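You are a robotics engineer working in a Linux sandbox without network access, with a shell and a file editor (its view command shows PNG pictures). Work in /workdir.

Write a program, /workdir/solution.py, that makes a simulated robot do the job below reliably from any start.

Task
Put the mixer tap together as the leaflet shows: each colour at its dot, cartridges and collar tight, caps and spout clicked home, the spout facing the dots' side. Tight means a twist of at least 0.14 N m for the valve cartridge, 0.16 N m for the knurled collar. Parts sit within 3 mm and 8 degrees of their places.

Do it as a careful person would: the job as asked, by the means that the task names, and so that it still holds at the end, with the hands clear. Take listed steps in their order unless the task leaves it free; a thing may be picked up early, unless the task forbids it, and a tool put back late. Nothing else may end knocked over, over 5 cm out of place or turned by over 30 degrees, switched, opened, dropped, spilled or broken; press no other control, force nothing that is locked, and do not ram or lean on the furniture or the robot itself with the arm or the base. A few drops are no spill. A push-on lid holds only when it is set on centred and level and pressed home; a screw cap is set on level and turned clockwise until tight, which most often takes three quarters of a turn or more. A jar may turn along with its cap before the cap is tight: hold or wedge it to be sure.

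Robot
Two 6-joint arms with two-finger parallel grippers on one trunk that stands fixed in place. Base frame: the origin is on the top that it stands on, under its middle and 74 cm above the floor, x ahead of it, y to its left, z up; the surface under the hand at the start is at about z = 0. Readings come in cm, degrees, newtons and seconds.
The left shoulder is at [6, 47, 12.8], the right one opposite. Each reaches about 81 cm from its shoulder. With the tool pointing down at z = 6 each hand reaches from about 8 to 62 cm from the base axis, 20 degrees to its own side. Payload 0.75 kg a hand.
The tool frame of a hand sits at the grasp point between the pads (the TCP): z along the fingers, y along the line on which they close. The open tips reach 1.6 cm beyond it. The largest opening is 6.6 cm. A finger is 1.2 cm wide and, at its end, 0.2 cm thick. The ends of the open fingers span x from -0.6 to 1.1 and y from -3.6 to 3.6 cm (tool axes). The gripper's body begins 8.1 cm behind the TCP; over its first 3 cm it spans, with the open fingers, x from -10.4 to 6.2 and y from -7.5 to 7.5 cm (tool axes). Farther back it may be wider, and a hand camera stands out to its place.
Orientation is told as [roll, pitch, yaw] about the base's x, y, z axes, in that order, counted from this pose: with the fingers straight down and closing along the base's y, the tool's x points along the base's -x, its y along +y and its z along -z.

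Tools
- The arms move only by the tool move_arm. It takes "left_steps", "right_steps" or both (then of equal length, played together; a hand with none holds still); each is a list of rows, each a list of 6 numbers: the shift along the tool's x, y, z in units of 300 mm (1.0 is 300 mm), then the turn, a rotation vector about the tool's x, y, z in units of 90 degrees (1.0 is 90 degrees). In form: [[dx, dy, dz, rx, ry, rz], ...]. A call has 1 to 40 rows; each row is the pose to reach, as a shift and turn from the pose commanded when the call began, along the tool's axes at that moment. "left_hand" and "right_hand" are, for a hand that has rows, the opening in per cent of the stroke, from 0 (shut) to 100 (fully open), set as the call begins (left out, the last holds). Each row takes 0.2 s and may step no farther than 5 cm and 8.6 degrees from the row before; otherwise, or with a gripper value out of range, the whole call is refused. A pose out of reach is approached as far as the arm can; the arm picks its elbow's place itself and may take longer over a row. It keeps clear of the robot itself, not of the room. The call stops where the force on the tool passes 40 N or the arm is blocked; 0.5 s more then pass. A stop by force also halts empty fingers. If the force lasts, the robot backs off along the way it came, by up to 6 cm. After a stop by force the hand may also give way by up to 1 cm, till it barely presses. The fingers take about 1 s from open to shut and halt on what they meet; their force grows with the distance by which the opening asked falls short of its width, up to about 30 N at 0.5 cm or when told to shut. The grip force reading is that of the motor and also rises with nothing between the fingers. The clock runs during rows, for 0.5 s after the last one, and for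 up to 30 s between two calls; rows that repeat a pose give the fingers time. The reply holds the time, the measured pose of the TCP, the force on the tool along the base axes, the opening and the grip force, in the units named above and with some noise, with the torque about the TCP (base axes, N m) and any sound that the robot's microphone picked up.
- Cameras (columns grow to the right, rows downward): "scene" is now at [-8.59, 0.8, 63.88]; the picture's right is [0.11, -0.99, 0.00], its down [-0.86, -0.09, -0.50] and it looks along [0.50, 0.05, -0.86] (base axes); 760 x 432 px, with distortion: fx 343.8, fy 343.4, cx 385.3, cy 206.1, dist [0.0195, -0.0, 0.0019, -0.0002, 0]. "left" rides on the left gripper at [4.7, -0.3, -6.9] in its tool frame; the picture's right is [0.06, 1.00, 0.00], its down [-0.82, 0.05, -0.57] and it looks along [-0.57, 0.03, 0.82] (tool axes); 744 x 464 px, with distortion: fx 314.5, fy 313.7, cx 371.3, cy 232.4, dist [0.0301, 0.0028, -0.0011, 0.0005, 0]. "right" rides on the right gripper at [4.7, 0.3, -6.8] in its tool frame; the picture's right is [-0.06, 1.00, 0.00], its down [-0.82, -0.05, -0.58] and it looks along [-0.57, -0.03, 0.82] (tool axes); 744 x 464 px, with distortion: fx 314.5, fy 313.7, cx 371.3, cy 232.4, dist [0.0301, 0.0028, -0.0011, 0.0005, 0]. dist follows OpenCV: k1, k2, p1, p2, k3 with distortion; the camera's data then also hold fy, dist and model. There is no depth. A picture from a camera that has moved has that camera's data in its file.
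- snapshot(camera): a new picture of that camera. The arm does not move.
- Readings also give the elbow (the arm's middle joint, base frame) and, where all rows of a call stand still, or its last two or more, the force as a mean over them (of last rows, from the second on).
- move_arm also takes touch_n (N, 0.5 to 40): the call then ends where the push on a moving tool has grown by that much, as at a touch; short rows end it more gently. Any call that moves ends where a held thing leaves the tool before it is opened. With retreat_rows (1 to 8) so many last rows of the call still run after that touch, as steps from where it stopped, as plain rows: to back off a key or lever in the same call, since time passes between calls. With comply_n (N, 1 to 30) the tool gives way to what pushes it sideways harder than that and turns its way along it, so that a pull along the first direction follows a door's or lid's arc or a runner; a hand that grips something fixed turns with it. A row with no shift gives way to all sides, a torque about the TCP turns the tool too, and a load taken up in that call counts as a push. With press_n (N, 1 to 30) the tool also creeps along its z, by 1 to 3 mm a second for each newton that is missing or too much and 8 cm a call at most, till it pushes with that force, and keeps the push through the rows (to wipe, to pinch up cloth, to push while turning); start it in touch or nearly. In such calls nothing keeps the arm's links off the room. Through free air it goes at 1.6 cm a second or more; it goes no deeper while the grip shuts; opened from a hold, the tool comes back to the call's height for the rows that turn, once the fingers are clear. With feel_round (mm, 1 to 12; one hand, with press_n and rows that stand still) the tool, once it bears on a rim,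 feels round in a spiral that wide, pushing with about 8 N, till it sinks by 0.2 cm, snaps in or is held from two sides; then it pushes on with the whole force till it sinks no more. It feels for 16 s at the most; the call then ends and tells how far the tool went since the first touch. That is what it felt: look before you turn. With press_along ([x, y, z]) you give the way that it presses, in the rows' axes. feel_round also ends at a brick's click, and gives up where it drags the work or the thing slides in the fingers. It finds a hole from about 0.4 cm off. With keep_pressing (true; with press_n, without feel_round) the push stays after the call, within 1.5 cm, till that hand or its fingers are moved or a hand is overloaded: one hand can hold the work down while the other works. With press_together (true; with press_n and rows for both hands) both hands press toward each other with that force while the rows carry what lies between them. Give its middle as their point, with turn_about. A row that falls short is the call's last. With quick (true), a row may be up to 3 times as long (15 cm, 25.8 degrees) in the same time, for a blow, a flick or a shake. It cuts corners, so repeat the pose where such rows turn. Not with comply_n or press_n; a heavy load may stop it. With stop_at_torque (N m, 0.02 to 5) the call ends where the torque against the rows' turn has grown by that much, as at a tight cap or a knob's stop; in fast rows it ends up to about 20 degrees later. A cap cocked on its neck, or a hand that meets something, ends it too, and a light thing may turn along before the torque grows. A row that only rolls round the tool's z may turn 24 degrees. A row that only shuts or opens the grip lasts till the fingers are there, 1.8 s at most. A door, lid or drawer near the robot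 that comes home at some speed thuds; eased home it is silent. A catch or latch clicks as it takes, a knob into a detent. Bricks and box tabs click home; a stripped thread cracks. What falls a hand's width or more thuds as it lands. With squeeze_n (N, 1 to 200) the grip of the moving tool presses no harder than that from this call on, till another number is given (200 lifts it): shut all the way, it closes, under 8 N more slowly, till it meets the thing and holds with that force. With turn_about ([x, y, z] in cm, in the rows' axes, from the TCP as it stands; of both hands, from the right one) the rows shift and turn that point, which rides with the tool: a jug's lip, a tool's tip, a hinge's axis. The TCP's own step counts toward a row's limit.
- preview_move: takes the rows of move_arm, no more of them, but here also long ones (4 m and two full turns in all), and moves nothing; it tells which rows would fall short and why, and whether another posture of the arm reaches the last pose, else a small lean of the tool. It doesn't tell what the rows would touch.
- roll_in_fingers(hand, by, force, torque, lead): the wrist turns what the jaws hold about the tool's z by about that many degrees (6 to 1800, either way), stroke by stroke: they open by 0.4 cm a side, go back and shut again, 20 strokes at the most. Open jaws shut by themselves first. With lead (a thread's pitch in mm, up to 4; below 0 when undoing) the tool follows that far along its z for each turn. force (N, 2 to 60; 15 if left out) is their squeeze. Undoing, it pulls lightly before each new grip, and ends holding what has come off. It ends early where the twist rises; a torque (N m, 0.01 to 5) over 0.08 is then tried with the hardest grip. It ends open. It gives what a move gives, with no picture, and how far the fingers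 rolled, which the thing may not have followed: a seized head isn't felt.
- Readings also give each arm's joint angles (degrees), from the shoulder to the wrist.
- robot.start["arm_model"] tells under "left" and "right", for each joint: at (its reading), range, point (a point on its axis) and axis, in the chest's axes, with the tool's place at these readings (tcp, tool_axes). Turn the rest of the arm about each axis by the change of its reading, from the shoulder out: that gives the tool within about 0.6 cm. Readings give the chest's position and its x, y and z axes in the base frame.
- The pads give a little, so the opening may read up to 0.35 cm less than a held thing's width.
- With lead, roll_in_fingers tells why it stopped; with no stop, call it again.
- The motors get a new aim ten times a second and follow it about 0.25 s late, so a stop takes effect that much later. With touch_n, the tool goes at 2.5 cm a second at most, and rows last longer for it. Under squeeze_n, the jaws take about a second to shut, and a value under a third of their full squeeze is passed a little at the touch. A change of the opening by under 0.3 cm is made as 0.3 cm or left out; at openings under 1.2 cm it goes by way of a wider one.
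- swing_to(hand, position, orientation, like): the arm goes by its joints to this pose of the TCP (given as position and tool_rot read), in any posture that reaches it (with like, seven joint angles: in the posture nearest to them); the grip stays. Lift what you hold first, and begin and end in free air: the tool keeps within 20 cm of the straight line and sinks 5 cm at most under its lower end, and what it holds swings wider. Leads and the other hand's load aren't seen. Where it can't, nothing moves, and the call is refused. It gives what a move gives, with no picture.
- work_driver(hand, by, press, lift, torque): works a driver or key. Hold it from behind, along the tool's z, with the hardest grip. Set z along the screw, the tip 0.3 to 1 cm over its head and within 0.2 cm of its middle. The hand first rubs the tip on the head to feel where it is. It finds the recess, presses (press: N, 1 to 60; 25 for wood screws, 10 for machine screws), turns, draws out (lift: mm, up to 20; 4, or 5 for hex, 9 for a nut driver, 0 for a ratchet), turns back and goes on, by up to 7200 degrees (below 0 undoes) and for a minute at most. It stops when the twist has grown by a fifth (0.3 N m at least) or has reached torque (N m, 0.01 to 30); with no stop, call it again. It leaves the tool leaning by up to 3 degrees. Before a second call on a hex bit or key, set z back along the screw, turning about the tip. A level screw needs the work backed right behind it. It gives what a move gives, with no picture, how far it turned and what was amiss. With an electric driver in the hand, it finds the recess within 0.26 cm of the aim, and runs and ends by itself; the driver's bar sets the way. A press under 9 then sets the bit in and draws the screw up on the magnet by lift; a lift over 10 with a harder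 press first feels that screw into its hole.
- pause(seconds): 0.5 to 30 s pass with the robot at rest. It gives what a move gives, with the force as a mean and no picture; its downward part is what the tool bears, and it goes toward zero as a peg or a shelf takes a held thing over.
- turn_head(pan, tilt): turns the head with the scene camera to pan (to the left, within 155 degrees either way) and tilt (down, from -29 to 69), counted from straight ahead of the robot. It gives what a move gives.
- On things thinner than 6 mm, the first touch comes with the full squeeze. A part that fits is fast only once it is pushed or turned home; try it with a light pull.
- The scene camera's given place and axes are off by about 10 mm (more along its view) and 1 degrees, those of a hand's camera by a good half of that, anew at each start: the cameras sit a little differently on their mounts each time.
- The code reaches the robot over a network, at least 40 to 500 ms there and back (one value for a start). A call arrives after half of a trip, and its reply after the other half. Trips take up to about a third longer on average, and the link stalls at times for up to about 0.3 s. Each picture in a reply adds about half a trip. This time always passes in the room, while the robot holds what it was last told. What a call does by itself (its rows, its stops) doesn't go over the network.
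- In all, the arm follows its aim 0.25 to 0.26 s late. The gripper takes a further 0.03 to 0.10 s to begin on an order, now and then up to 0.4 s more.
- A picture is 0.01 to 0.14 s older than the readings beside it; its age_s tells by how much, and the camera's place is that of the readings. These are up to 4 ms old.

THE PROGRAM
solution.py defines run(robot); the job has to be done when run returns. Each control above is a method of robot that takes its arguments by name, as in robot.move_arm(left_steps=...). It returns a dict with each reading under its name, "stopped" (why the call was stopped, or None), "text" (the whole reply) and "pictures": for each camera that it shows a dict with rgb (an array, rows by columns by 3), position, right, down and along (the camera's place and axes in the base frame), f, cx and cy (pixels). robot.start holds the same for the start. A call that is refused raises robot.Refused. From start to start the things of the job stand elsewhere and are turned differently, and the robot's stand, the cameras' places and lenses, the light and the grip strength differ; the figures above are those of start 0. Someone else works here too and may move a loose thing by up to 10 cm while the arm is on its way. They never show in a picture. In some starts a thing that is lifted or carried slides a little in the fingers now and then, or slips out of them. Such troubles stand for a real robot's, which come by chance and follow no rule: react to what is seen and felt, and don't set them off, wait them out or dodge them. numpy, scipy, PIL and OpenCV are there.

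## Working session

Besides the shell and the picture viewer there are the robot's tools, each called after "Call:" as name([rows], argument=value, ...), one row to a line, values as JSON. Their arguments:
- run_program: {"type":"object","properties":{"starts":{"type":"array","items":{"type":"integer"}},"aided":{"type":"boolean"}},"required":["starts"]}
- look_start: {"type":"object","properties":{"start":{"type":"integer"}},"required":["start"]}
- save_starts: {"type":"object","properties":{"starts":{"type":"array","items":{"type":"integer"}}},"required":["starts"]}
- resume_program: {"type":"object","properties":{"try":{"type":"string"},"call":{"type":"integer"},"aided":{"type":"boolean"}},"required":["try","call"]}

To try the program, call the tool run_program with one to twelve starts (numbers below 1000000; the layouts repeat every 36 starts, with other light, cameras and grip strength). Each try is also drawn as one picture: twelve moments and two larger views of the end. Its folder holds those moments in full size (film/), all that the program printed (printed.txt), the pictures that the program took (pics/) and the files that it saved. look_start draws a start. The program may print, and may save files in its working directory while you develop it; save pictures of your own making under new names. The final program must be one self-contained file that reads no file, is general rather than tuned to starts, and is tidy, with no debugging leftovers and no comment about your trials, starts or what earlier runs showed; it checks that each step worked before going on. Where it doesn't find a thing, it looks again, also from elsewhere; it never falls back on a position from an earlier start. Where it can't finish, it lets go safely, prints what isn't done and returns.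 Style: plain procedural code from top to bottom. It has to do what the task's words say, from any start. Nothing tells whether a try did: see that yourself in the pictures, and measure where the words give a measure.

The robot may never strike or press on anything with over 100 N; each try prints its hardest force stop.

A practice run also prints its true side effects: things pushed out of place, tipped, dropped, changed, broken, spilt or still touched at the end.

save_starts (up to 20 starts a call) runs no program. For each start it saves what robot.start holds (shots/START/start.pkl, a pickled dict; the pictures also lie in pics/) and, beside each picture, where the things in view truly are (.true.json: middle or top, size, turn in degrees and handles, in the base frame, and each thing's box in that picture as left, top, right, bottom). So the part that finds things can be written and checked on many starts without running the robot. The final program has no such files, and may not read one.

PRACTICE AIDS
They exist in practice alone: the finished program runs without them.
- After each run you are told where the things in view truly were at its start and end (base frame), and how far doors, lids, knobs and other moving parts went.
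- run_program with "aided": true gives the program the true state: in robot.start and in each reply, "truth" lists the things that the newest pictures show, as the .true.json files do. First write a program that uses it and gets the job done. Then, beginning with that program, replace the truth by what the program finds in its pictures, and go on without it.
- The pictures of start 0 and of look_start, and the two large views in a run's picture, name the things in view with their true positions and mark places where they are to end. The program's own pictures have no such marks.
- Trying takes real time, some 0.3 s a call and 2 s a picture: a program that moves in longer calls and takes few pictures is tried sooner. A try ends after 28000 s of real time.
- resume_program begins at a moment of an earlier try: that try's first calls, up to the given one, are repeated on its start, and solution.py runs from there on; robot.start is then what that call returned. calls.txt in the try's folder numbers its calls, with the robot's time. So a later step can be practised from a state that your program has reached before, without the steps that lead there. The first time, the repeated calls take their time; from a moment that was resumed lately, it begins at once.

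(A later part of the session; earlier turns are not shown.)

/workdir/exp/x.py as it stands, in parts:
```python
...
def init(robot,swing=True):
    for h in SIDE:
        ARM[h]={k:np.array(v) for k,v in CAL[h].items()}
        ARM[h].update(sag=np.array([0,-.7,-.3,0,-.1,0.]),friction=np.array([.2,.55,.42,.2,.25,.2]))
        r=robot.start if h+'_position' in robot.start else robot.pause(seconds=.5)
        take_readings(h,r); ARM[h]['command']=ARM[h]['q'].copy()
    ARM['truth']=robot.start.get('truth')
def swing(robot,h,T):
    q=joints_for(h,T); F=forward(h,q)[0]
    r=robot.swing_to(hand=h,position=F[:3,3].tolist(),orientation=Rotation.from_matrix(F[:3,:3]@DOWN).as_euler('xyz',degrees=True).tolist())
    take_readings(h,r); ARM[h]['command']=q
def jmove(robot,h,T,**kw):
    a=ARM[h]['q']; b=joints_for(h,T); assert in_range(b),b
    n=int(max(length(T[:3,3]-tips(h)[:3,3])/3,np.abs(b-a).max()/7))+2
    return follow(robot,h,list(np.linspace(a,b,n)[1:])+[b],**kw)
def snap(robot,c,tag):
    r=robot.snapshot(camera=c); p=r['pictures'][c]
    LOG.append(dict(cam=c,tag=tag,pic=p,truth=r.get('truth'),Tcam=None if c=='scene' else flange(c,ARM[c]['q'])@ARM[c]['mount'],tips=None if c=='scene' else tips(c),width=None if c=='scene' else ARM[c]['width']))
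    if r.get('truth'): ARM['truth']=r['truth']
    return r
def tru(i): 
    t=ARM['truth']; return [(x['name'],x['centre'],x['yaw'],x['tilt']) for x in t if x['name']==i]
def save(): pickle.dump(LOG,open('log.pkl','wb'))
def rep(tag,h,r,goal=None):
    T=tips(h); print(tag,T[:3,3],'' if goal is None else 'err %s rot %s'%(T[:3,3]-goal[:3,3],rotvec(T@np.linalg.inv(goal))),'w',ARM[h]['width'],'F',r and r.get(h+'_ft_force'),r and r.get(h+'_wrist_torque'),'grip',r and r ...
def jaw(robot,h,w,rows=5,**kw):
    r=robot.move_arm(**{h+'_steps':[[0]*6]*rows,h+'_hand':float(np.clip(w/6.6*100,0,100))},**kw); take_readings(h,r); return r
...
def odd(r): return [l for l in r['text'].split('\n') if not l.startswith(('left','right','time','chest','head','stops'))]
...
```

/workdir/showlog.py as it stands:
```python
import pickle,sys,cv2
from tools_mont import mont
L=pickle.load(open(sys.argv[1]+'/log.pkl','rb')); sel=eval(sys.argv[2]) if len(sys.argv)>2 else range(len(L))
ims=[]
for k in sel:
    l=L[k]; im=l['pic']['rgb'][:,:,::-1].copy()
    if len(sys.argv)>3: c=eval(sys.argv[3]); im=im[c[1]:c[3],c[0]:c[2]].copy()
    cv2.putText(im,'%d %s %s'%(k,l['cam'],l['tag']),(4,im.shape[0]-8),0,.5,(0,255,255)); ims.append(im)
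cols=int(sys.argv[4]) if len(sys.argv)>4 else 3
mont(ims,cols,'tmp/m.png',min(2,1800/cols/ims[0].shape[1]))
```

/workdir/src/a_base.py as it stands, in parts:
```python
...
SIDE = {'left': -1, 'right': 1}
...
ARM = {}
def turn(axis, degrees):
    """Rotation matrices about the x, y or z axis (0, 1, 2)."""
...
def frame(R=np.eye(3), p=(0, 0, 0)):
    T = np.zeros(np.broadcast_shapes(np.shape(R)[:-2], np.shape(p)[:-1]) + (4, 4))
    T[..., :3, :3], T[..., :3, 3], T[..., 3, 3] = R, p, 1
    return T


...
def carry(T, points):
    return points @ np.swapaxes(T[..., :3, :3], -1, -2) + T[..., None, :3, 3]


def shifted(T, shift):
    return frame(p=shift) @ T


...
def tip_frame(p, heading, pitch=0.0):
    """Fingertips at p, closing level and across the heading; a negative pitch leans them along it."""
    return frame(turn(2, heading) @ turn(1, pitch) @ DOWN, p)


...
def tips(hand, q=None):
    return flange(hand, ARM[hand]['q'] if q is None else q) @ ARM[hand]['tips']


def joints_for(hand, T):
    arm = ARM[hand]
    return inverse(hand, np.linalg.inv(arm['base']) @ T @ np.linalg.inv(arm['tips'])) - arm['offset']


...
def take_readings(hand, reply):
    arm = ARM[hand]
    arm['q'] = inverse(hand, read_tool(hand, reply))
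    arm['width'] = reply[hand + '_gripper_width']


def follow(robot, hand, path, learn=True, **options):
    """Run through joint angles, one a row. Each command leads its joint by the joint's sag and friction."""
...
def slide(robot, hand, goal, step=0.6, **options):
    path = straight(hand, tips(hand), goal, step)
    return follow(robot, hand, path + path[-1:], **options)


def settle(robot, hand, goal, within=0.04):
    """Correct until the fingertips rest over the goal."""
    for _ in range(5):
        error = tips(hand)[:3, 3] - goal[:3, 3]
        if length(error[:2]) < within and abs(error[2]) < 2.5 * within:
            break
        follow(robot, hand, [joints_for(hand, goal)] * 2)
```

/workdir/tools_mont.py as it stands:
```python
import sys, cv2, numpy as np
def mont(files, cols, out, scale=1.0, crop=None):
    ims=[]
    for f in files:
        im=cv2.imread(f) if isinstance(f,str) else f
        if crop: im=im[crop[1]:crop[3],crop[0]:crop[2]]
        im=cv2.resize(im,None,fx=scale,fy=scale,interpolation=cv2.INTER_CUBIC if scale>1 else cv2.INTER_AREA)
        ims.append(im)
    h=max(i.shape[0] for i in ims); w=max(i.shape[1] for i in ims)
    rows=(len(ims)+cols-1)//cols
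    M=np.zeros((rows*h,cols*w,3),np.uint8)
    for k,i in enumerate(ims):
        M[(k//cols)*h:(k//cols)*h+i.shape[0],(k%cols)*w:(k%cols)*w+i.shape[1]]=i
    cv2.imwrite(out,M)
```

```bash
cd /workdir && tail -1 runs/018_start0/calls.txt; grep -v "^left_\|^right_\|^chest\|^head\|joints allow" runs/018_start0/printed.txt | cut -c1-170 | head -36;  python showlog.py runs/018_start0 'range(28)' '(170,0,620,300)' 7
```

```text
644 955.6 s snapshot
strainer pre [14.02 18.3   1.65] err [0.12 0.   0.05] rot [-0.23 -0.37  0.13] w 3.62 F [1.1, 1.9, 0.7] [-0.17, -0.02, -0.03] grip 0.1 
strainer settled [13.9  18.3   1.66] err [ 0.   -0.    0.06] rot [ 0.03 -0.15  0.61] w 3.62 F [1.1, 1.9, 0.7] [-0.17, -0.02, -0.03] grip 0.1 
strainer down [13.74 18.17  0.49] err [-0.16 -0.13  0.09] rot [-0.19  0.32  0.1 ] w 3.62 F [-0.4, -1.3, 2.1] [0.21, 0.04, 0.0] grip 0.1 
strainer settled [13.89 18.33  0.41] err [-0.01  0.03  0.01] rot [ 0.19 -0.07  0.19] w 3.62 F [-0.4, -1.3, 2.1] [0.21, 0.04, 0.0] grip 0.1 
strainer shut [13.8  18.21  0.55] err [-0.1  -0.09  0.15] rot [-0.2   0.11  0.49] w 2.45 F [0.6, 0.2, 0.4] [-0.07, 0.0, 0.01] grip 7.4 
strainer up [13.68 18.39 11.92]  w 2.45 F [0.3, 0.0, -3.2] [-0.23, 0.0, -0.01] grip 7.0 
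[('flow strainer', [34.4, 3.2, 8.1], -29.0, 1)]
strainer z0 [34.49  2.98  8.15] err [-0.01 -0.06  0.4 ] rot [-0.48  0.07 -0.4 ] w 2.45 F [2.7, -3.2, 2.2] [0.18, 0.06, 0.03] grip 7.4 
[('flow strainer', [34.3, 2.9, 7.9], -30.0, 0)]
open [34.49  3.01  8.1 ]  w 3.75 F [2.1, -3.3, 1.3] [0.13, 0.07, 0.03] grip 0.1 
[]
[('flow strainer', [34.5, 3.0, 4.8], -32.0, 0)]
bush pre [ 48.98 -38.69   2.1 ] err [ 0.08  0.01 -0.  ] rot [ 0.12 -0.35  0.44] w 3.7 F [-0.6, 0.8, 2.6] [-0.05, 0.13, -0.03] grip 0.1 
bush settled [ 48.89 -38.71   2.1 ] err [-0.01 -0.01 -0.  ] rot [-0.56  0.12  0.29] w 3.7 F [-0.6, 0.8, 2.6] [-0.05, 0.13, -0.03] grip 0.1 
bush down [ 48.87 -38.55   1.  ] err [-0.03  0.15  0.1 ] rot [0.03 0.14 0.24] w 3.7 F [0.4, 0.1, 2.3] [-0.12, 0.11, 0.04] grip 0.1 
bush settled [ 48.89 -38.71   0.85] err [-0.01 -0.01 -0.05] rot [ 0.03  0.13 -0.16] w 3.7 F [0.4, 0.1, 2.3] [-0.12, 0.11, 0.04] grip 0.1 
bush shut [ 48.88 -38.74   0.82] err [-0.02 -0.04 -0.08] rot [ 0.03  0.13 -0.36] w 2.45 F [-1.3, 0.2, 3.9] [-0.01, 0.02, -0.02] grip 7.5 
bush up [ 48.77 -38.79  11.76]  w 2.45 F [0.3, 0.0, -2.5] [0.09, -0.15, -0.02] grip 7.0 
[('spout bush', [34.5, 3.0, 8.7], -149.0, 0)]
bush z0 [34.5   3.11  7.84] err [0.   0.07 0.17] rot [0.27 0.06 0.12] w 2.45 F [0.9, 2.4, 1.1] [-0.16, 0.04, 0.02] grip 7.1 
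[('spout bush', [34.5, 3.1, 7.9], -149.0, 1)]
open [34.62  3.05  7.76]  w 3.75 F [-0.5, -3.4, 1.7] [0.08, -0.06, 0.02] grip 0.2 
[]
[('spout bush', [34.5, 2.9, 5.9], -151.0, 0)]
seal pre [29.83 47.19  1.56] err [-0.07  0.09 -0.04] rot [ 0.23 -0.07  0.29] w 3.75 F [0.9, 0.2, 3.6] [0.01, 0.2, 0.04] grip 0.1 
seal settled [29.93 47.06  1.67] err [ 0.03 -0.04  0.07] rot [ 0.13 -0.1  -0.52] w 3.75 F [0.9, 0.2, 3.6] [0.01, 0.2, 0.04] grip 0.1 
seal down [30.03 47.07  0.45] err [ 0.13 -0.03  0.05] rot [0.2  0.14 0.37] w 3.75 F [0.4, -0.6, 2.2] [-0.04, 0.21, 0.05] grip 0.1 
seal settled [29.91 47.14  0.44] err [0.01 0.04 0.04] rot [ 0.11  0.2  -0.23] w 3.75 F [0.4, -0.6, 2.2] [-0.04, 0.21, 0.05] grip 0.1 
seal shut [30.03 47.09  0.53] err [ 0.13 -0.01  0.13] rot [ 0.11 -0.1  -0.43] w 1.5 F [0.6, 0.5, 0.0] [-0.01, 0.01, 0.01] grip 4.0 
seal up [29.86 47.   12.01]  w 1.5 F [0.9, 0.2, -3.2] [0.03, -0.18, -0.02] grip 4.0 
[('spout seal', [34.3, 3.1, 8.1], -31.0, 0)]
seal z0 [34.46  2.98  8.04] err [-0.04 -0.06  0.31] rot [-0.17 -0.   -0.2 ] w 1.5 F [3.3, -5.5, 2.3] [0.2, 0.04, 0.0] grip 3.6 
[('spout seal', [34.3, 3.0, 7.8], -32.0, 0)]
open [34.47  2.99  8.02]  w 3.7 F [-2.1, 3.2, -0.5] [-0.07, -0.03, 0.0] grip 0.0 
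[]
[('spout seal', [34.4, 3.0, 7.1], -33.0, 12)]
```

View /workdir/tmp/m.png

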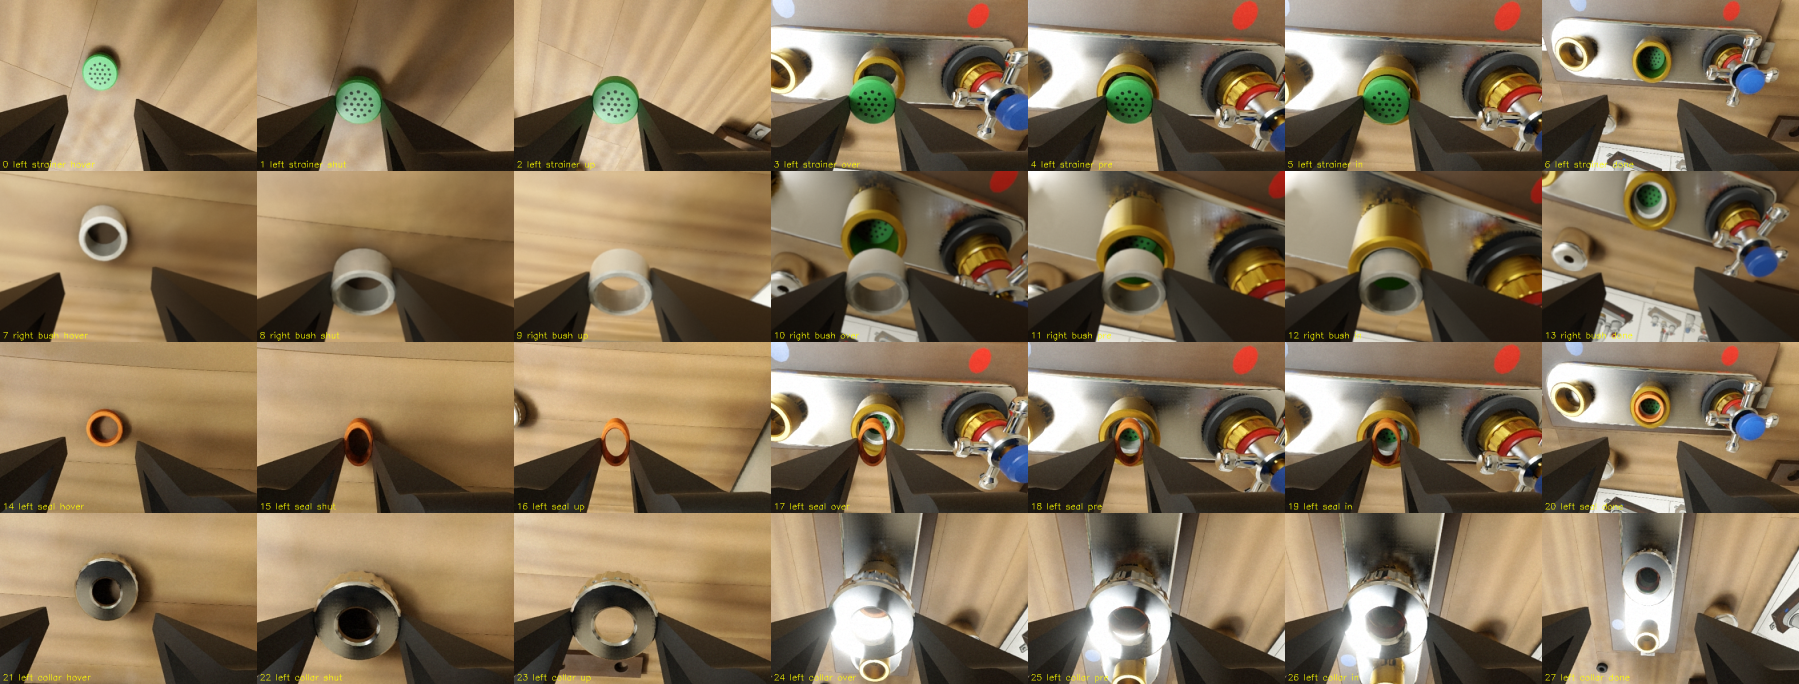

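```bash
cd /workdir
cat > exp/m8.py <<'E'
def roll(robot,h,deg,**kw):
    n=int(abs(deg)/20)+1
    r=robot.move_arm(**{h+'_steps':[[0,0,0,0,0,deg*(k+1)/n/90] for k in range(n)]},**kw); take_readings(h,r)
    ARM[h]['command'][5]+=SIDE[h]*deg
    if r['stopped']: print(odd(r)); ARM[h]['command']=ARM[h]['q'].copy()
    return r
def run(robot):
    init(robot); h='left'
    for a in SIDE: ARM[a]['tips']=ARM[a]['tips']@frame(p=[0,0,-.07])
    at=lambda z,a:tip_frame([34.5,3.04,z],a)@frame(p=[.38,0,0])
    jaw(robot,h,5.4); jmove(robot,h,at(13,-40)); slide(robot,h,at(9,-40)); settle(robot,h,at(9,-40)); slide(robot,h,at(7.2,-40),.3); settle(robot,h,at(7.2,-40))
    for k in range(14):
        r=jaw(robot,h,0,1,squeeze_n=22); w=ARM[h]['width']; t0=r['time_s']
        r=roll(robot,h,100); snap(robot,h,'r'); print(k,w,tips(h)[:3,3],r['left_wrist_torque'],(ARM[h]['command']-ARM[h]['q'])[5].round(2),tru('knurled collar')[0][1:],tru('spout seal'),odd(r),r['time_s']-t0)
        big=abs(r['left_wrist_torque'][2])>.3
        jaw(robot,h,5.2,1); roll(robot,h,-100)
        if big: break
    slide(robot,h,at(15,-40),1.5); snap(robot,h,'done'); swing(robot,h,tip_frame([30,30,16],-30)); h='right'
    T=tip_frame([45,-19.1,9.2],90,-15)
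    swing(robot,h,shifted(T,[0,0,10])); jaw(robot,h,3.4); snap(robot,h,'spout'); print(tru('tap spout'))
    slide(robot,h,shifted(T,[0,0,1.5]),1); settle(robot,h,shifted(T,[0,0,1.5])); slide(robot,h,T,.3); settle(robot,h,T); snap(robot,h,'at')
    r=jaw(robot,h,0,1,squeeze_n=200); rep('shut',h,r,T); snap(robot,h,'shut')
    r=slide(robot,h,shifted(T,[0,0,4]),.4,learn=False); rep('up',h,r); snap(robot,h,'up'); print([t for t in ARM['truth'] if 'tap' in t['name']])
    r=slide(robot,h,shifted(T,[0,0,11]),1); G=lambda z:tip_frame([34.5,3.04,9.2+z],0,-15)
    jmove(robot,h,G(11)); snap(robot,h,'over'); print([t for t in ARM['truth'] if 'tap' in t['name']])
    slide(robot,h,G(8.6)); settle(robot,h,G(8.6)); snap(robot,h,'pre'); print(tru('tap spout'))
    for z in np.arange(8.2,2.5,-.3):
        r=follow(robot,h,[joints_for(h,G(z))]*2,learn=False); rep('z%.1f'%z,h,r,G(z)); print(odd(r)) if odd(r) else 0
        if r[h+'_ft_force'][2]>30 or r['stopped']: break
    snap(robot,h,'in'); print([t for t in ARM['truth'] if 'tap' in t['name']])
    r=slide(robot,h,shifted(tips(h),[0,0,.05]),learn=False); print(odd(r)); r=jaw(robot,h,3.4); print(odd(r)); slide(robot,h,G(15),1); snap(robot,h,'done'); print([t for t in ARM['truth'] if 'tap' in t['name']])
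    save()
E
cat src/a_base.py exp/cal0.py exp/x.py exp/m8.py > solution.py
```

```text
(no output)
```

Call:
resume_program(try="018_start0", call=644, aided=true)

```text
start 0: the program crashed; ended at 1121 s after 104 calls; force stops 0; side effects: mixer spout is still touched; picture: runs/019_start0/film.png
truly, at the start (base frame, cm): seat seal middle [18.2, 21.3, 0.4], turned 157.0 degrees; base ring middle [32.9, 22.3, 0.4], turned 90.0 degrees; valve shroud middle [44.1, -3.7, 1.7], turned -103.0 degrees; cross handle middle [23.8, 29.4, 0.8], turned 92.0 degrees; seat seal middle [26.8, -14.3, 0.4], turned -156.0 degrees; base ring middle [16.7, -35.6, 0.4], turned -61.0 degrees; valve shroud middle [13.2, -2.5, 1.7], turned 75.0 degrees; cross handle middle [11.0, -12.7, 0.8], turned 168.0 degrees; flow strainer middle [13.9, 18.3, 0.4], turned -99.0 degrees; spout bush middle [48.9, -38.7, 0.7], turned -160.0 degrees; spout seal middle [29.9, 47.1, 0.4], turned -31.0 degrees; valve cartridge middle [44.5, 16.8, 1.4], turned 87.0 degrees; index cap middle [34.5, -28.8, 0.6], turned -41.0 degrees; valve cartridge middle [52.7, 33.7, 1.4], turned -101.0 degrees; index cap middle [24.6, 4.2, 0.6], turned -70.0 degrees; knurled collar middle [31.9, 33.9, 0.9], turned -108.0 degrees
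truly, at the end (base frame, cm): base ring middle [34.5, 10.5, 4.8], turned 75.0 degrees; valve shroud middle [44.1, -3.7, 1.7], turned -103.0 degrees; cross handle middle [34.5, 10.5, 8.9], turned 90.0 degrees; seat seal middle [26.8, -14.3, 0.4], turned -156.0 degrees; base ring middle [16.7, -35.6, 0.4], turned -61.0 degrees; valve shroud middle [13.2, -2.5, 1.7], turned 75.0 degrees; cross handle middle [11.0, -12.7, 0.8], turned 168.0 degrees; flow strainer middle [34.5, 3.0, 4.8], turned -32.0 degrees; spout bush middle [34.6, 3.0, 5.9], turned -151.0 degrees; spout seal middle [34.4, 3.0, 7.0], turned -31.0 degrees; valve cartridge middle [34.5, 10.5, 8.1], turned -128.0 degrees; index cap middle [34.5, -28.8, 0.6], turned -41.0 degrees; valve cartridge middle [52.7, 33.7, 1.4], turned -101.0 degrees; index cap middle [34.5, 10.5, 11.0], turned -58.0 degrees; knurled collar middle [34.5, 3.0, 7.1], turned 120.0 degrees; tap spout middle [45.0, -23.3, 17.8], turned 2.0 degrees
 12)] [] 2.1000000000000227
4 4.17 [34.63  3.4   7.52] [0.06, 0.13, 0.05] -0.78 ([34.5, 3.0, 7.4], 25.0, 0) [('spout seal', [34.4, 3.0, 7.1], -32.0, 10)] [] 2.1000000000000227
5 4.3 [34.67  3.41  7.62] [0.19, 0.16, 0.09] -0.69 ([34.5, 3.0, 7.3], -75.0, 0) [('spout seal', [34.4, 3.0, 7.1], -32.0, 9)] [] 2.300000000000068
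6 4.17 [34.64  3.38  7.78] [0.16, 0.21, 0.07] -0.87 ([34.5, 3.0, 7.3], -174.0, 0) [('spout seal', [34.4, 3.0, 7.1], -32.0, 7)] [] 2.099999999999909
7 4.08 [34.58  3.36  7.78] [-0.15, 0.07, 0.06] -0.75 ([34.5, 3.0, 7.3], 86.0, 0) [('spout seal', [34.4, 3.0, 7.0], -31.0, 0)] [] 2.099999999999909
8 4.15 [34.65  3.39  7.78] [0.04, 0.11, 0.02] -0.62 ([34.5, 3.0, 7.2], -14.0, 0) [('spout seal', [34.4, 3.0, 7.0], -31.0, 0)] [] 2.199999999999818
9 4.17 [34.63  3.38  7.82] [0.02, 0.11, 0.05] -0.89 ([34.5, 3.0, 7.2], -113.0, 0) [('spout seal', [34.4, 3.0, 7.0], -31.0, 0)] [] 2.0
10 4.08 [34.58  3.35  7.89] [-0.14, -0.03, 0.03] -0.75 ([34.5, 3.0, 7.1], 147.0, 0) [('spout seal', [34.4, 3.0, 7.0], -31.0, 0)] [] 2.1000000000001364
11 0.47 [34.92  3.38  8.09] [-0.04, -0.02, 0.05] -0.31 ([34.5, 3.0, 7.1], 137.0, 0) [('spout seal', [34.4, 3.0, 7.0], -31.0, 0)] [] 2.0
12 0.0 [34.98  3.44  8.08] [-0.13, -0.09, 0.01] -0.31 ([34.5, 3.0, 7.1], 127.0, 0) [('spout seal', [34.4, 3.0, 7.0], -31.0, 0)] [] 2.0
13 0.0 [34.9   3.45  8.08] [-0.16, -0.09, -0.02] -0.28 ([34.5, 3.0, 7.1], 120.0, 0) [('spout seal', [34.4, 3.0, 7.0], -31.0, 0)] [] 2.099999999999909
[('tap spout', [45.0, -23.4, 7.7], 0.0, 3)]
shut [ 44.99 -19.13   9.14] err [-0.01 -0.03 -0.06] rot [-0.06 -0.11  0.04] w 1.73 F [-0.1, -0.5, 3.5] [-0.1, 0.02, 0.04] grip 30.0 
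up [ 44.99 -19.25  12.67]  w 1.75 F [2.3, 1.1, -5.2] [0.07, -0.09, -0.02] grip 29.7 
[{'name': 'tap spout', 'centre': [45.0, -23.4, 10.6], 'size': [2.6, 10.8, 15.6], 'yaw': 1.0, 'tilt': 4, 'foot_top_z': [2.5, 18.8]}]
Traceback (most recent call last):
  File "solution.py", line 261, in run
    jmove(robot,h,G(11)); snap(robot,h,'over'); print([t for t in ARM['truth'] if 'tap' in t['name']])
    ~~~~~^^^^^^^^^^^^^^^
  File "solution.py", line 194, in jmove
    a=ARM[h]['q']; b=joints_for(h,T); assert in_range(b),b
                                             ~~~~~~~~^^^
AssertionError: [ 64.99  51.75  11.19 -14.38 110.14  58.22]
```

```bash
cd /workdir && tail -12 runs/019_start0/calls.txt; head -4 runs/019_start0/printed.txt | cut -c1-200; ls runs/019_start0/pics | tail -12; python - <<'E'
from tools_mont import *
import glob
f=sorted(glob.glob('runs/019_start0/pics/*.png'))
mont([f[-16],f[-10]]+f[-4:],3,'tmp/m.png',.8)
E
```

```text
737 1104.9 s move_arm
738 1106.2 s move_arm
739 1107.5 s move_arm
740 1108.7 s move_arm
741 1110.8 s move_arm
742 1112.0 s move_arm
743 1112.4 s snapshot
744 1113.9 s move_arm
745 1114.3 s snapshot
746 1117.8 s move_arm
747 1118.1 s snapshot
748 1121.0 s move_arm
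0 4.28 [34.58  3.37  7.24] [-0.28, -0.13, 0.03] -0.9 ([34.5, 3.0, 7.5], 63.0, 0) [('spout seal', [34.4, 3.0, 7.1], -33.0, 12)] [] 2.0
1 4.2 [34.69  3.42  7.31] [-0.31, -0.14, 0.03] -0.56 ([34.5, 3.0, 7.5], -36.0, 0) [('spout seal', [34.4, 3.0, 7.1], -33.0, 12)] [] 2.1000000000000227
2 4.3 [34.61  3.39  7.47] [-0.1, -0.1, 0.02] -0.65 ([34.5, 3.0, 7.5], -136.0, 0) [('spout seal', [34.4, 3.0, 7.1], -33.0, 12)] [] 2.2000000000000455
3 4.28 [34.64  3.37  7.53] [0.07, 0.09, 0.04] -0.58 ([34.5, 3.0, 7.4], 124.0, 0) [('spout seal', [34.4, 3.0, 7.1], -33.0, 12)] [] 2.1000000000000227
798_left.json
798_left.png
803_left.json
803_left.png
807_right.json
807_right.png
816_right.json
816_right.png
818_right.json
818_right.png
820_right.json
820_right.png
```

View /workdir/tmp/m.png

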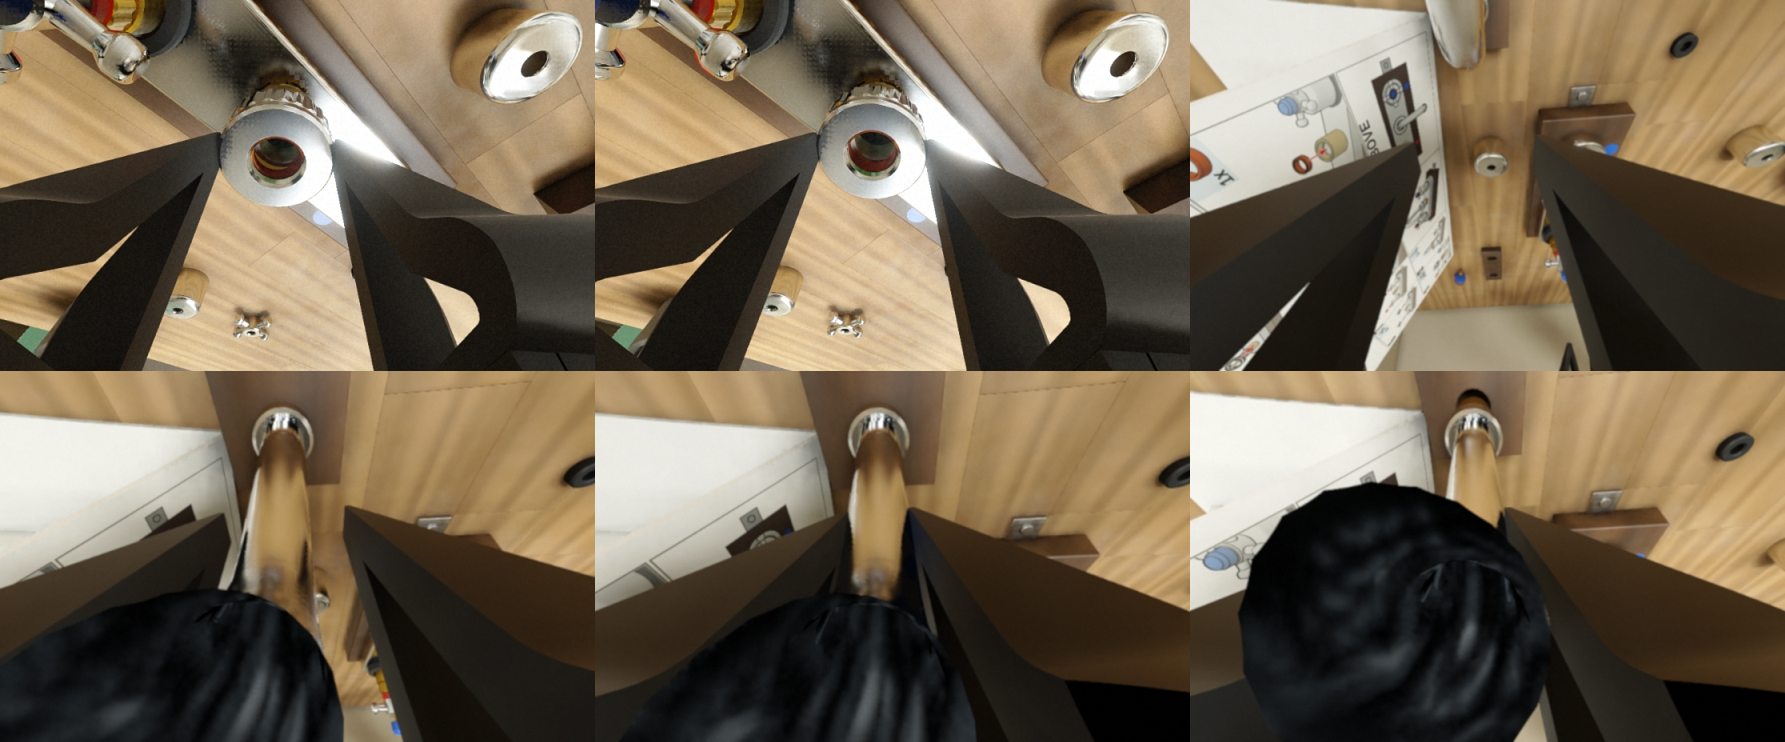

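```bash
cd /workdir && grep -n "swing_to" runs/019_start0/calls.txt | tail -3; python - <<'E'
s=open('exp/m8.py').read()
open('exp/x.py','a').write(s[:s.index('def run')]+"def sp(): return [(t['centre'],t['yaw'],t['tilt'],t['foot_top_z']) for t in ARM['truth'] if 'tap' in t['name']]\n")
E
cat > exp/m9.py <<'E'
def run(robot):
    init(robot); h='left'
    for a in SIDE: ARM[a]['tips']=ARM[a]['tips']@frame(p=[0,0,-.07])
    at=lambda z,a:tip_frame([34.45,3.1,z],a)@frame(p=[.38,0,0])
    jaw(robot,h,5.4); jmove(robot,h,at(13,-40)); slide(robot,h,at(9,-40)); settle(robot,h,at(9,-40))
    for k in range(5):
        slide(robot,h,at(6.9,-40),.3); settle(robot,h,at(6.9,-40))
        r=jaw(robot,h,0,1,squeeze_n=20); w=ARM[h]['width']
        for j in range(4):
            r=roll(robot,h,25); snap(robot,h,'r'); print(k,w,tips(h)[:3,3],r['left_wrist_torque'],(ARM[h]['command']-ARM[h]['q'])[5].round(2),tru('knurled collar')[0][1:],odd(r))
        big=abs(r['left_wrist_torque'][2])>.25
        jaw(robot,h,5.2,1); roll(robot,h,-100)
        if big: break
    slide(robot,h,at(15,-40),1.5); snap(robot,h,'done'); swing(robot,h,tip_frame([32,14,17],-80,-25)); h='right'
    S=frame(turn(2,-90)@turn(1,3),[45,-19.0,0.05]); T=tip_frame(carry(S,np.array([[4.3,0,14.5]]))[0],90,-35)@frame(p=[0,0,.4])
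    swing(robot,h,T@frame(p=[0,0,-8])); jaw(robot,h,3.4); snap(robot,h,'spout'); print(sp())
    A=T@frame(p=[0,0,-2]); slide(robot,h,A,1); settle(robot,h,A); slide(robot,h,T,.3); settle(robot,h,T); snap(robot,h,'at')
    r=jaw(robot,h,0,1,squeeze_n=200); rep('shut',h,r,T); snap(robot,h,'shut'); print(sp()); X=np.linalg.inv(tips(h))@S
    r=slide(robot,h,shifted(T,[0,0,4]),.4,learn=False); rep('up',h,r); snap(robot,h,'up'); print(sp())
    G=lambda z:frame(turn(2,-120),[34.5,3.04,z])@np.linalg.inv(X)
    r=slide(robot,h,shifted(T,[0,0,10]),1); jmove(robot,h,frame(turn(2,-120),[39,-6,10])@np.linalg.inv(X))
    jmove(robot,h,G(10)); snap(robot,h,'over'); print(sp())
    slide(robot,h,G(8.5)); settle(robot,h,G(8.5)); snap(robot,h,'pre'); snap(robot,'left','pre'); snap(robot,'scene','pre'); print(sp(),X.tolist(),ARM[h]['q'])
    save()
E
cat src/a_base.py exp/cal0.py exp/x.py exp/m9.py > solution.py
```

```text
577:577 852.8 s swing_to
731:731 1095.4 s swing_to
732:732 1097.4 s swing_to
```

Call:
resume_program(try="019_start0", call=730, aided=true)

```text
start 0: the program ran to its end; ended at 1249 s after 115 calls; force stops 0; side effects: mixer spout is still touched; picture: runs/020_start0/film.png
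truly, at the start (base frame, cm): seat seal middle [18.2, 21.3, 0.4], turned 157.0 degrees; base ring middle [32.9, 22.3, 0.4], turned 90.0 degrees; valve shroud middle [44.1, -3.7, 1.7], turned -103.0 degrees; cross handle middle [23.8, 29.4, 0.8], turned 92.0 degrees; seat seal middle [26.8, -14.3, 0.4], turned -156.0 degrees; base ring middle [16.7, -35.6, 0.4], turned -61.0 degrees; valve shroud middle [13.2, -2.5, 1.7], turned 75.0 degrees; cross handle middle [11.0, -12.7, 0.8], turned 168.0 degrees; flow strainer middle [13.9, 18.3, 0.4], turned -99.0 degrees; spout bush middle [48.9, -38.7, 0.7], turned -160.0 degrees; spout seal middle [29.9, 47.1, 0.4], turned -31.0 degrees; valve cartridge middle [44.5, 16.8, 1.4], turned 87.0 degrees; index cap middle [34.5, -28.8, 0.6], turned -41.0 degrees; valve cartridge middle [52.7, 33.7, 1.4], turned -101.0 degrees; index cap middle [24.6, 4.2, 0.6], turned -70.0 degrees; knurled collar middle [31.9, 33.9, 0.9], turned -108.0 degrees
truly, at the end (base frame, cm): base ring middle [34.5, 10.5, 4.8], turned 75.0 degrees; valve shroud middle [44.1, -3.7, 1.7], turned -103.0 degrees; cross handle middle [34.5, 10.5, 8.9], turned 90.0 degrees; seat seal middle [26.8, -14.3, 0.4], turned -156.0 degrees; base ring middle [16.7, -35.6, 0.4], turned -61.0 degrees; valve shroud middle [13.2, -2.5, 1.7], turned 75.0 degrees; cross handle middle [11.0, -12.7, 0.8], turned 168.0 degrees; spout bush middle [34.6, 3.0, 5.9], turned -151.0 degrees; spout seal middle [34.4, 3.0, 7.0], turned -31.0 degrees; valve cartridge middle [34.5, 10.5, 8.1], turned -128.0 degrees; index cap middle [34.5, -28.8, 0.6], turned -41.0 degrees; valve cartridge middle [52.7, 33.7, 1.4], turned -101.0 degrees; index cap middle [34.5, 10.5, 11.0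], turned -58.0 degrees; knurled collar middle [34.5, 3.0, 7.1], turned 75.0 degrees; tap spout middle [32.7, -0.6, 16.5], turned -30.0 degrees; mixer tap leaflet middle [60.1, 1.6, 13.3], turned -96.0 degrees
0 4.22 [34.27  3.4   6.87] [-0.01, -0.12, 0.11] -0.97 ([34.5, 3.0, 7.1], 98.0, 0) []
0 4.22 [34.39  3.45  6.86] [0.02, -0.04, 0.3] -2.28 ([34.5, 3.0, 7.1], 76.0, 0) []
0 4.22 [34.79  4.02  6.86] [0.24, -0.02, 0.4] -2.45 ([34.5, 3.0, 7.1], 75.0, 0) []
0 4.22 [35.03  3.72  6.82] [0.2, 0.16, 0.15] -1.38 ([34.5, 3.0, 7.1], 75.0, 0) []
1 4.3 [34.25  3.44  7.  ] [0.01, -0.05, 0.4] -2.86 ([34.5, 3.0, 7.1], 75.0, 0) []
1 4.3 [34.39  3.79  6.99] [0.26, 0.02, 0.13] -1.35 ([34.5, 3.0, 7.1], 75.0, 0) []
1 4.3 [34.8   4.03  6.95] [-0.05, -0.12, 0.29] -1.98 ([34.5, 3.0, 7.1], 75.0, 0) []
1 4.3 [35.83  4.44  6.91] [0.22, 0.26, -0.02] -0.3 ([34.5, 3.0, 7.1], 75.0, 0) []
2 4.3 [34.29  3.31  6.92] [0.02, -0.01, 0.42] -3.1 ([34.5, 3.0, 7.1], 75.0, 0) []
2 4.3 [34.39  3.77  6.91] [0.17, 0.24, 0.04] -0.76 ([34.5, 3.0, 7.1], 75.0, 0) []
2 4.3 [34.79  4.01  6.92] [0.24, 0.04, 0.31] -2.3 ([34.5, 3.0, 7.1], 75.0, 0) []
2 4.3 [35.1   3.81  6.91] [0.21, 0.11, 0.16] -1.16 ([34.5, 3.0, 7.1], 75.0, 0) []
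3 4.3 [34.23  3.43  6.97] [0.18, 0.13, 0.33] -3.04 ([34.5, 3.0, 7.1], 75.0, 0) []
3 4.3 [34.39  3.94  7.02] [0.06, -0.1, 0.17] -1.39 ([34.5, 3.0, 7.1], 75.0, 0) []
3 4.3 [34.79  4.06  7.04] [0.2, 0.12, 0.23] -1.86 ([34.5, 3.0, 7.1], 75.0, 0) []
3 4.3 [35.94  4.51  7.05] [0.27, 0.16, -0.03] 0.05 ([34.5, 3.0, 7.1], 75.0, 0) []
4 4.28 [34.08  3.72  6.73] [0.23, 0.18, 0.28] -2.15 ([34.5, 3.0, 7.1], 75.0, 0) []
4 4.28 [34.36  4.19  6.75] [0.26, 0.21, 0.43] -3.14 ([34.5, 3.0, 7.1], 75.0, 0) []
4 4.28 [34.87  4.25  6.73] [0.03, -0.02, 0.28] -1.9 ([34.5, 3.0, 7.1], 75.0, 0) []
4 4.28 [36.06  4.65  6.79] [0.1, 0.1, -0.09] 0.5 ([34.5, 3.0, 7.1], 75.0, 0) []
[([45.0, -23.4, 7.7], 0.0, 3, [-0.4, 15.8])]
shut [ 45.08 -23.91  13.95] err [ 0.08 -0.09 -0.03] rot [-0.26 -0.16  0.21] w 1.75 F [5.4, 3.1, 0.4] [0.02, -0.19, -0.12] grip 29.6 
[([45.0, -23.4, 7.7], 0.0, 3, [-0.4, 15.9])]
up [ 44.95 -23.93  17.58]  w 1.75 F [0.8, 1.0, -5.7] [0.02, -0.14, -0.05] grip 30.4 
[([44.9, -23.5, 11.4], 0.0, 3, [3.3, 19.5])]
[([32.5, -0.6, 17.9], -30.0, 2, [10.1, 25.8])]
[([32.7, -0.6, 16.5], -30.0, 1, [8.7, 24.4]), ([60.1, 1.6, 13.3], -96.0, 0, [0.0, 26.5])] [[0.8504261149567313, 0.004686430985908661, -0.526073626372027, 3.8834993136352676], [0.003875724668488978, -0.9999889968485571, -0.0026429037272256077, 0.10566768289647399], [-0.5260802236901657, 0.00020867781777763838, -0.850434920905576, 14.221020789687744], [0.0, 0.0, 0.0, 1.0]] [60.29 12.43 77.26 -0.08 58.61 -0.99]
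```

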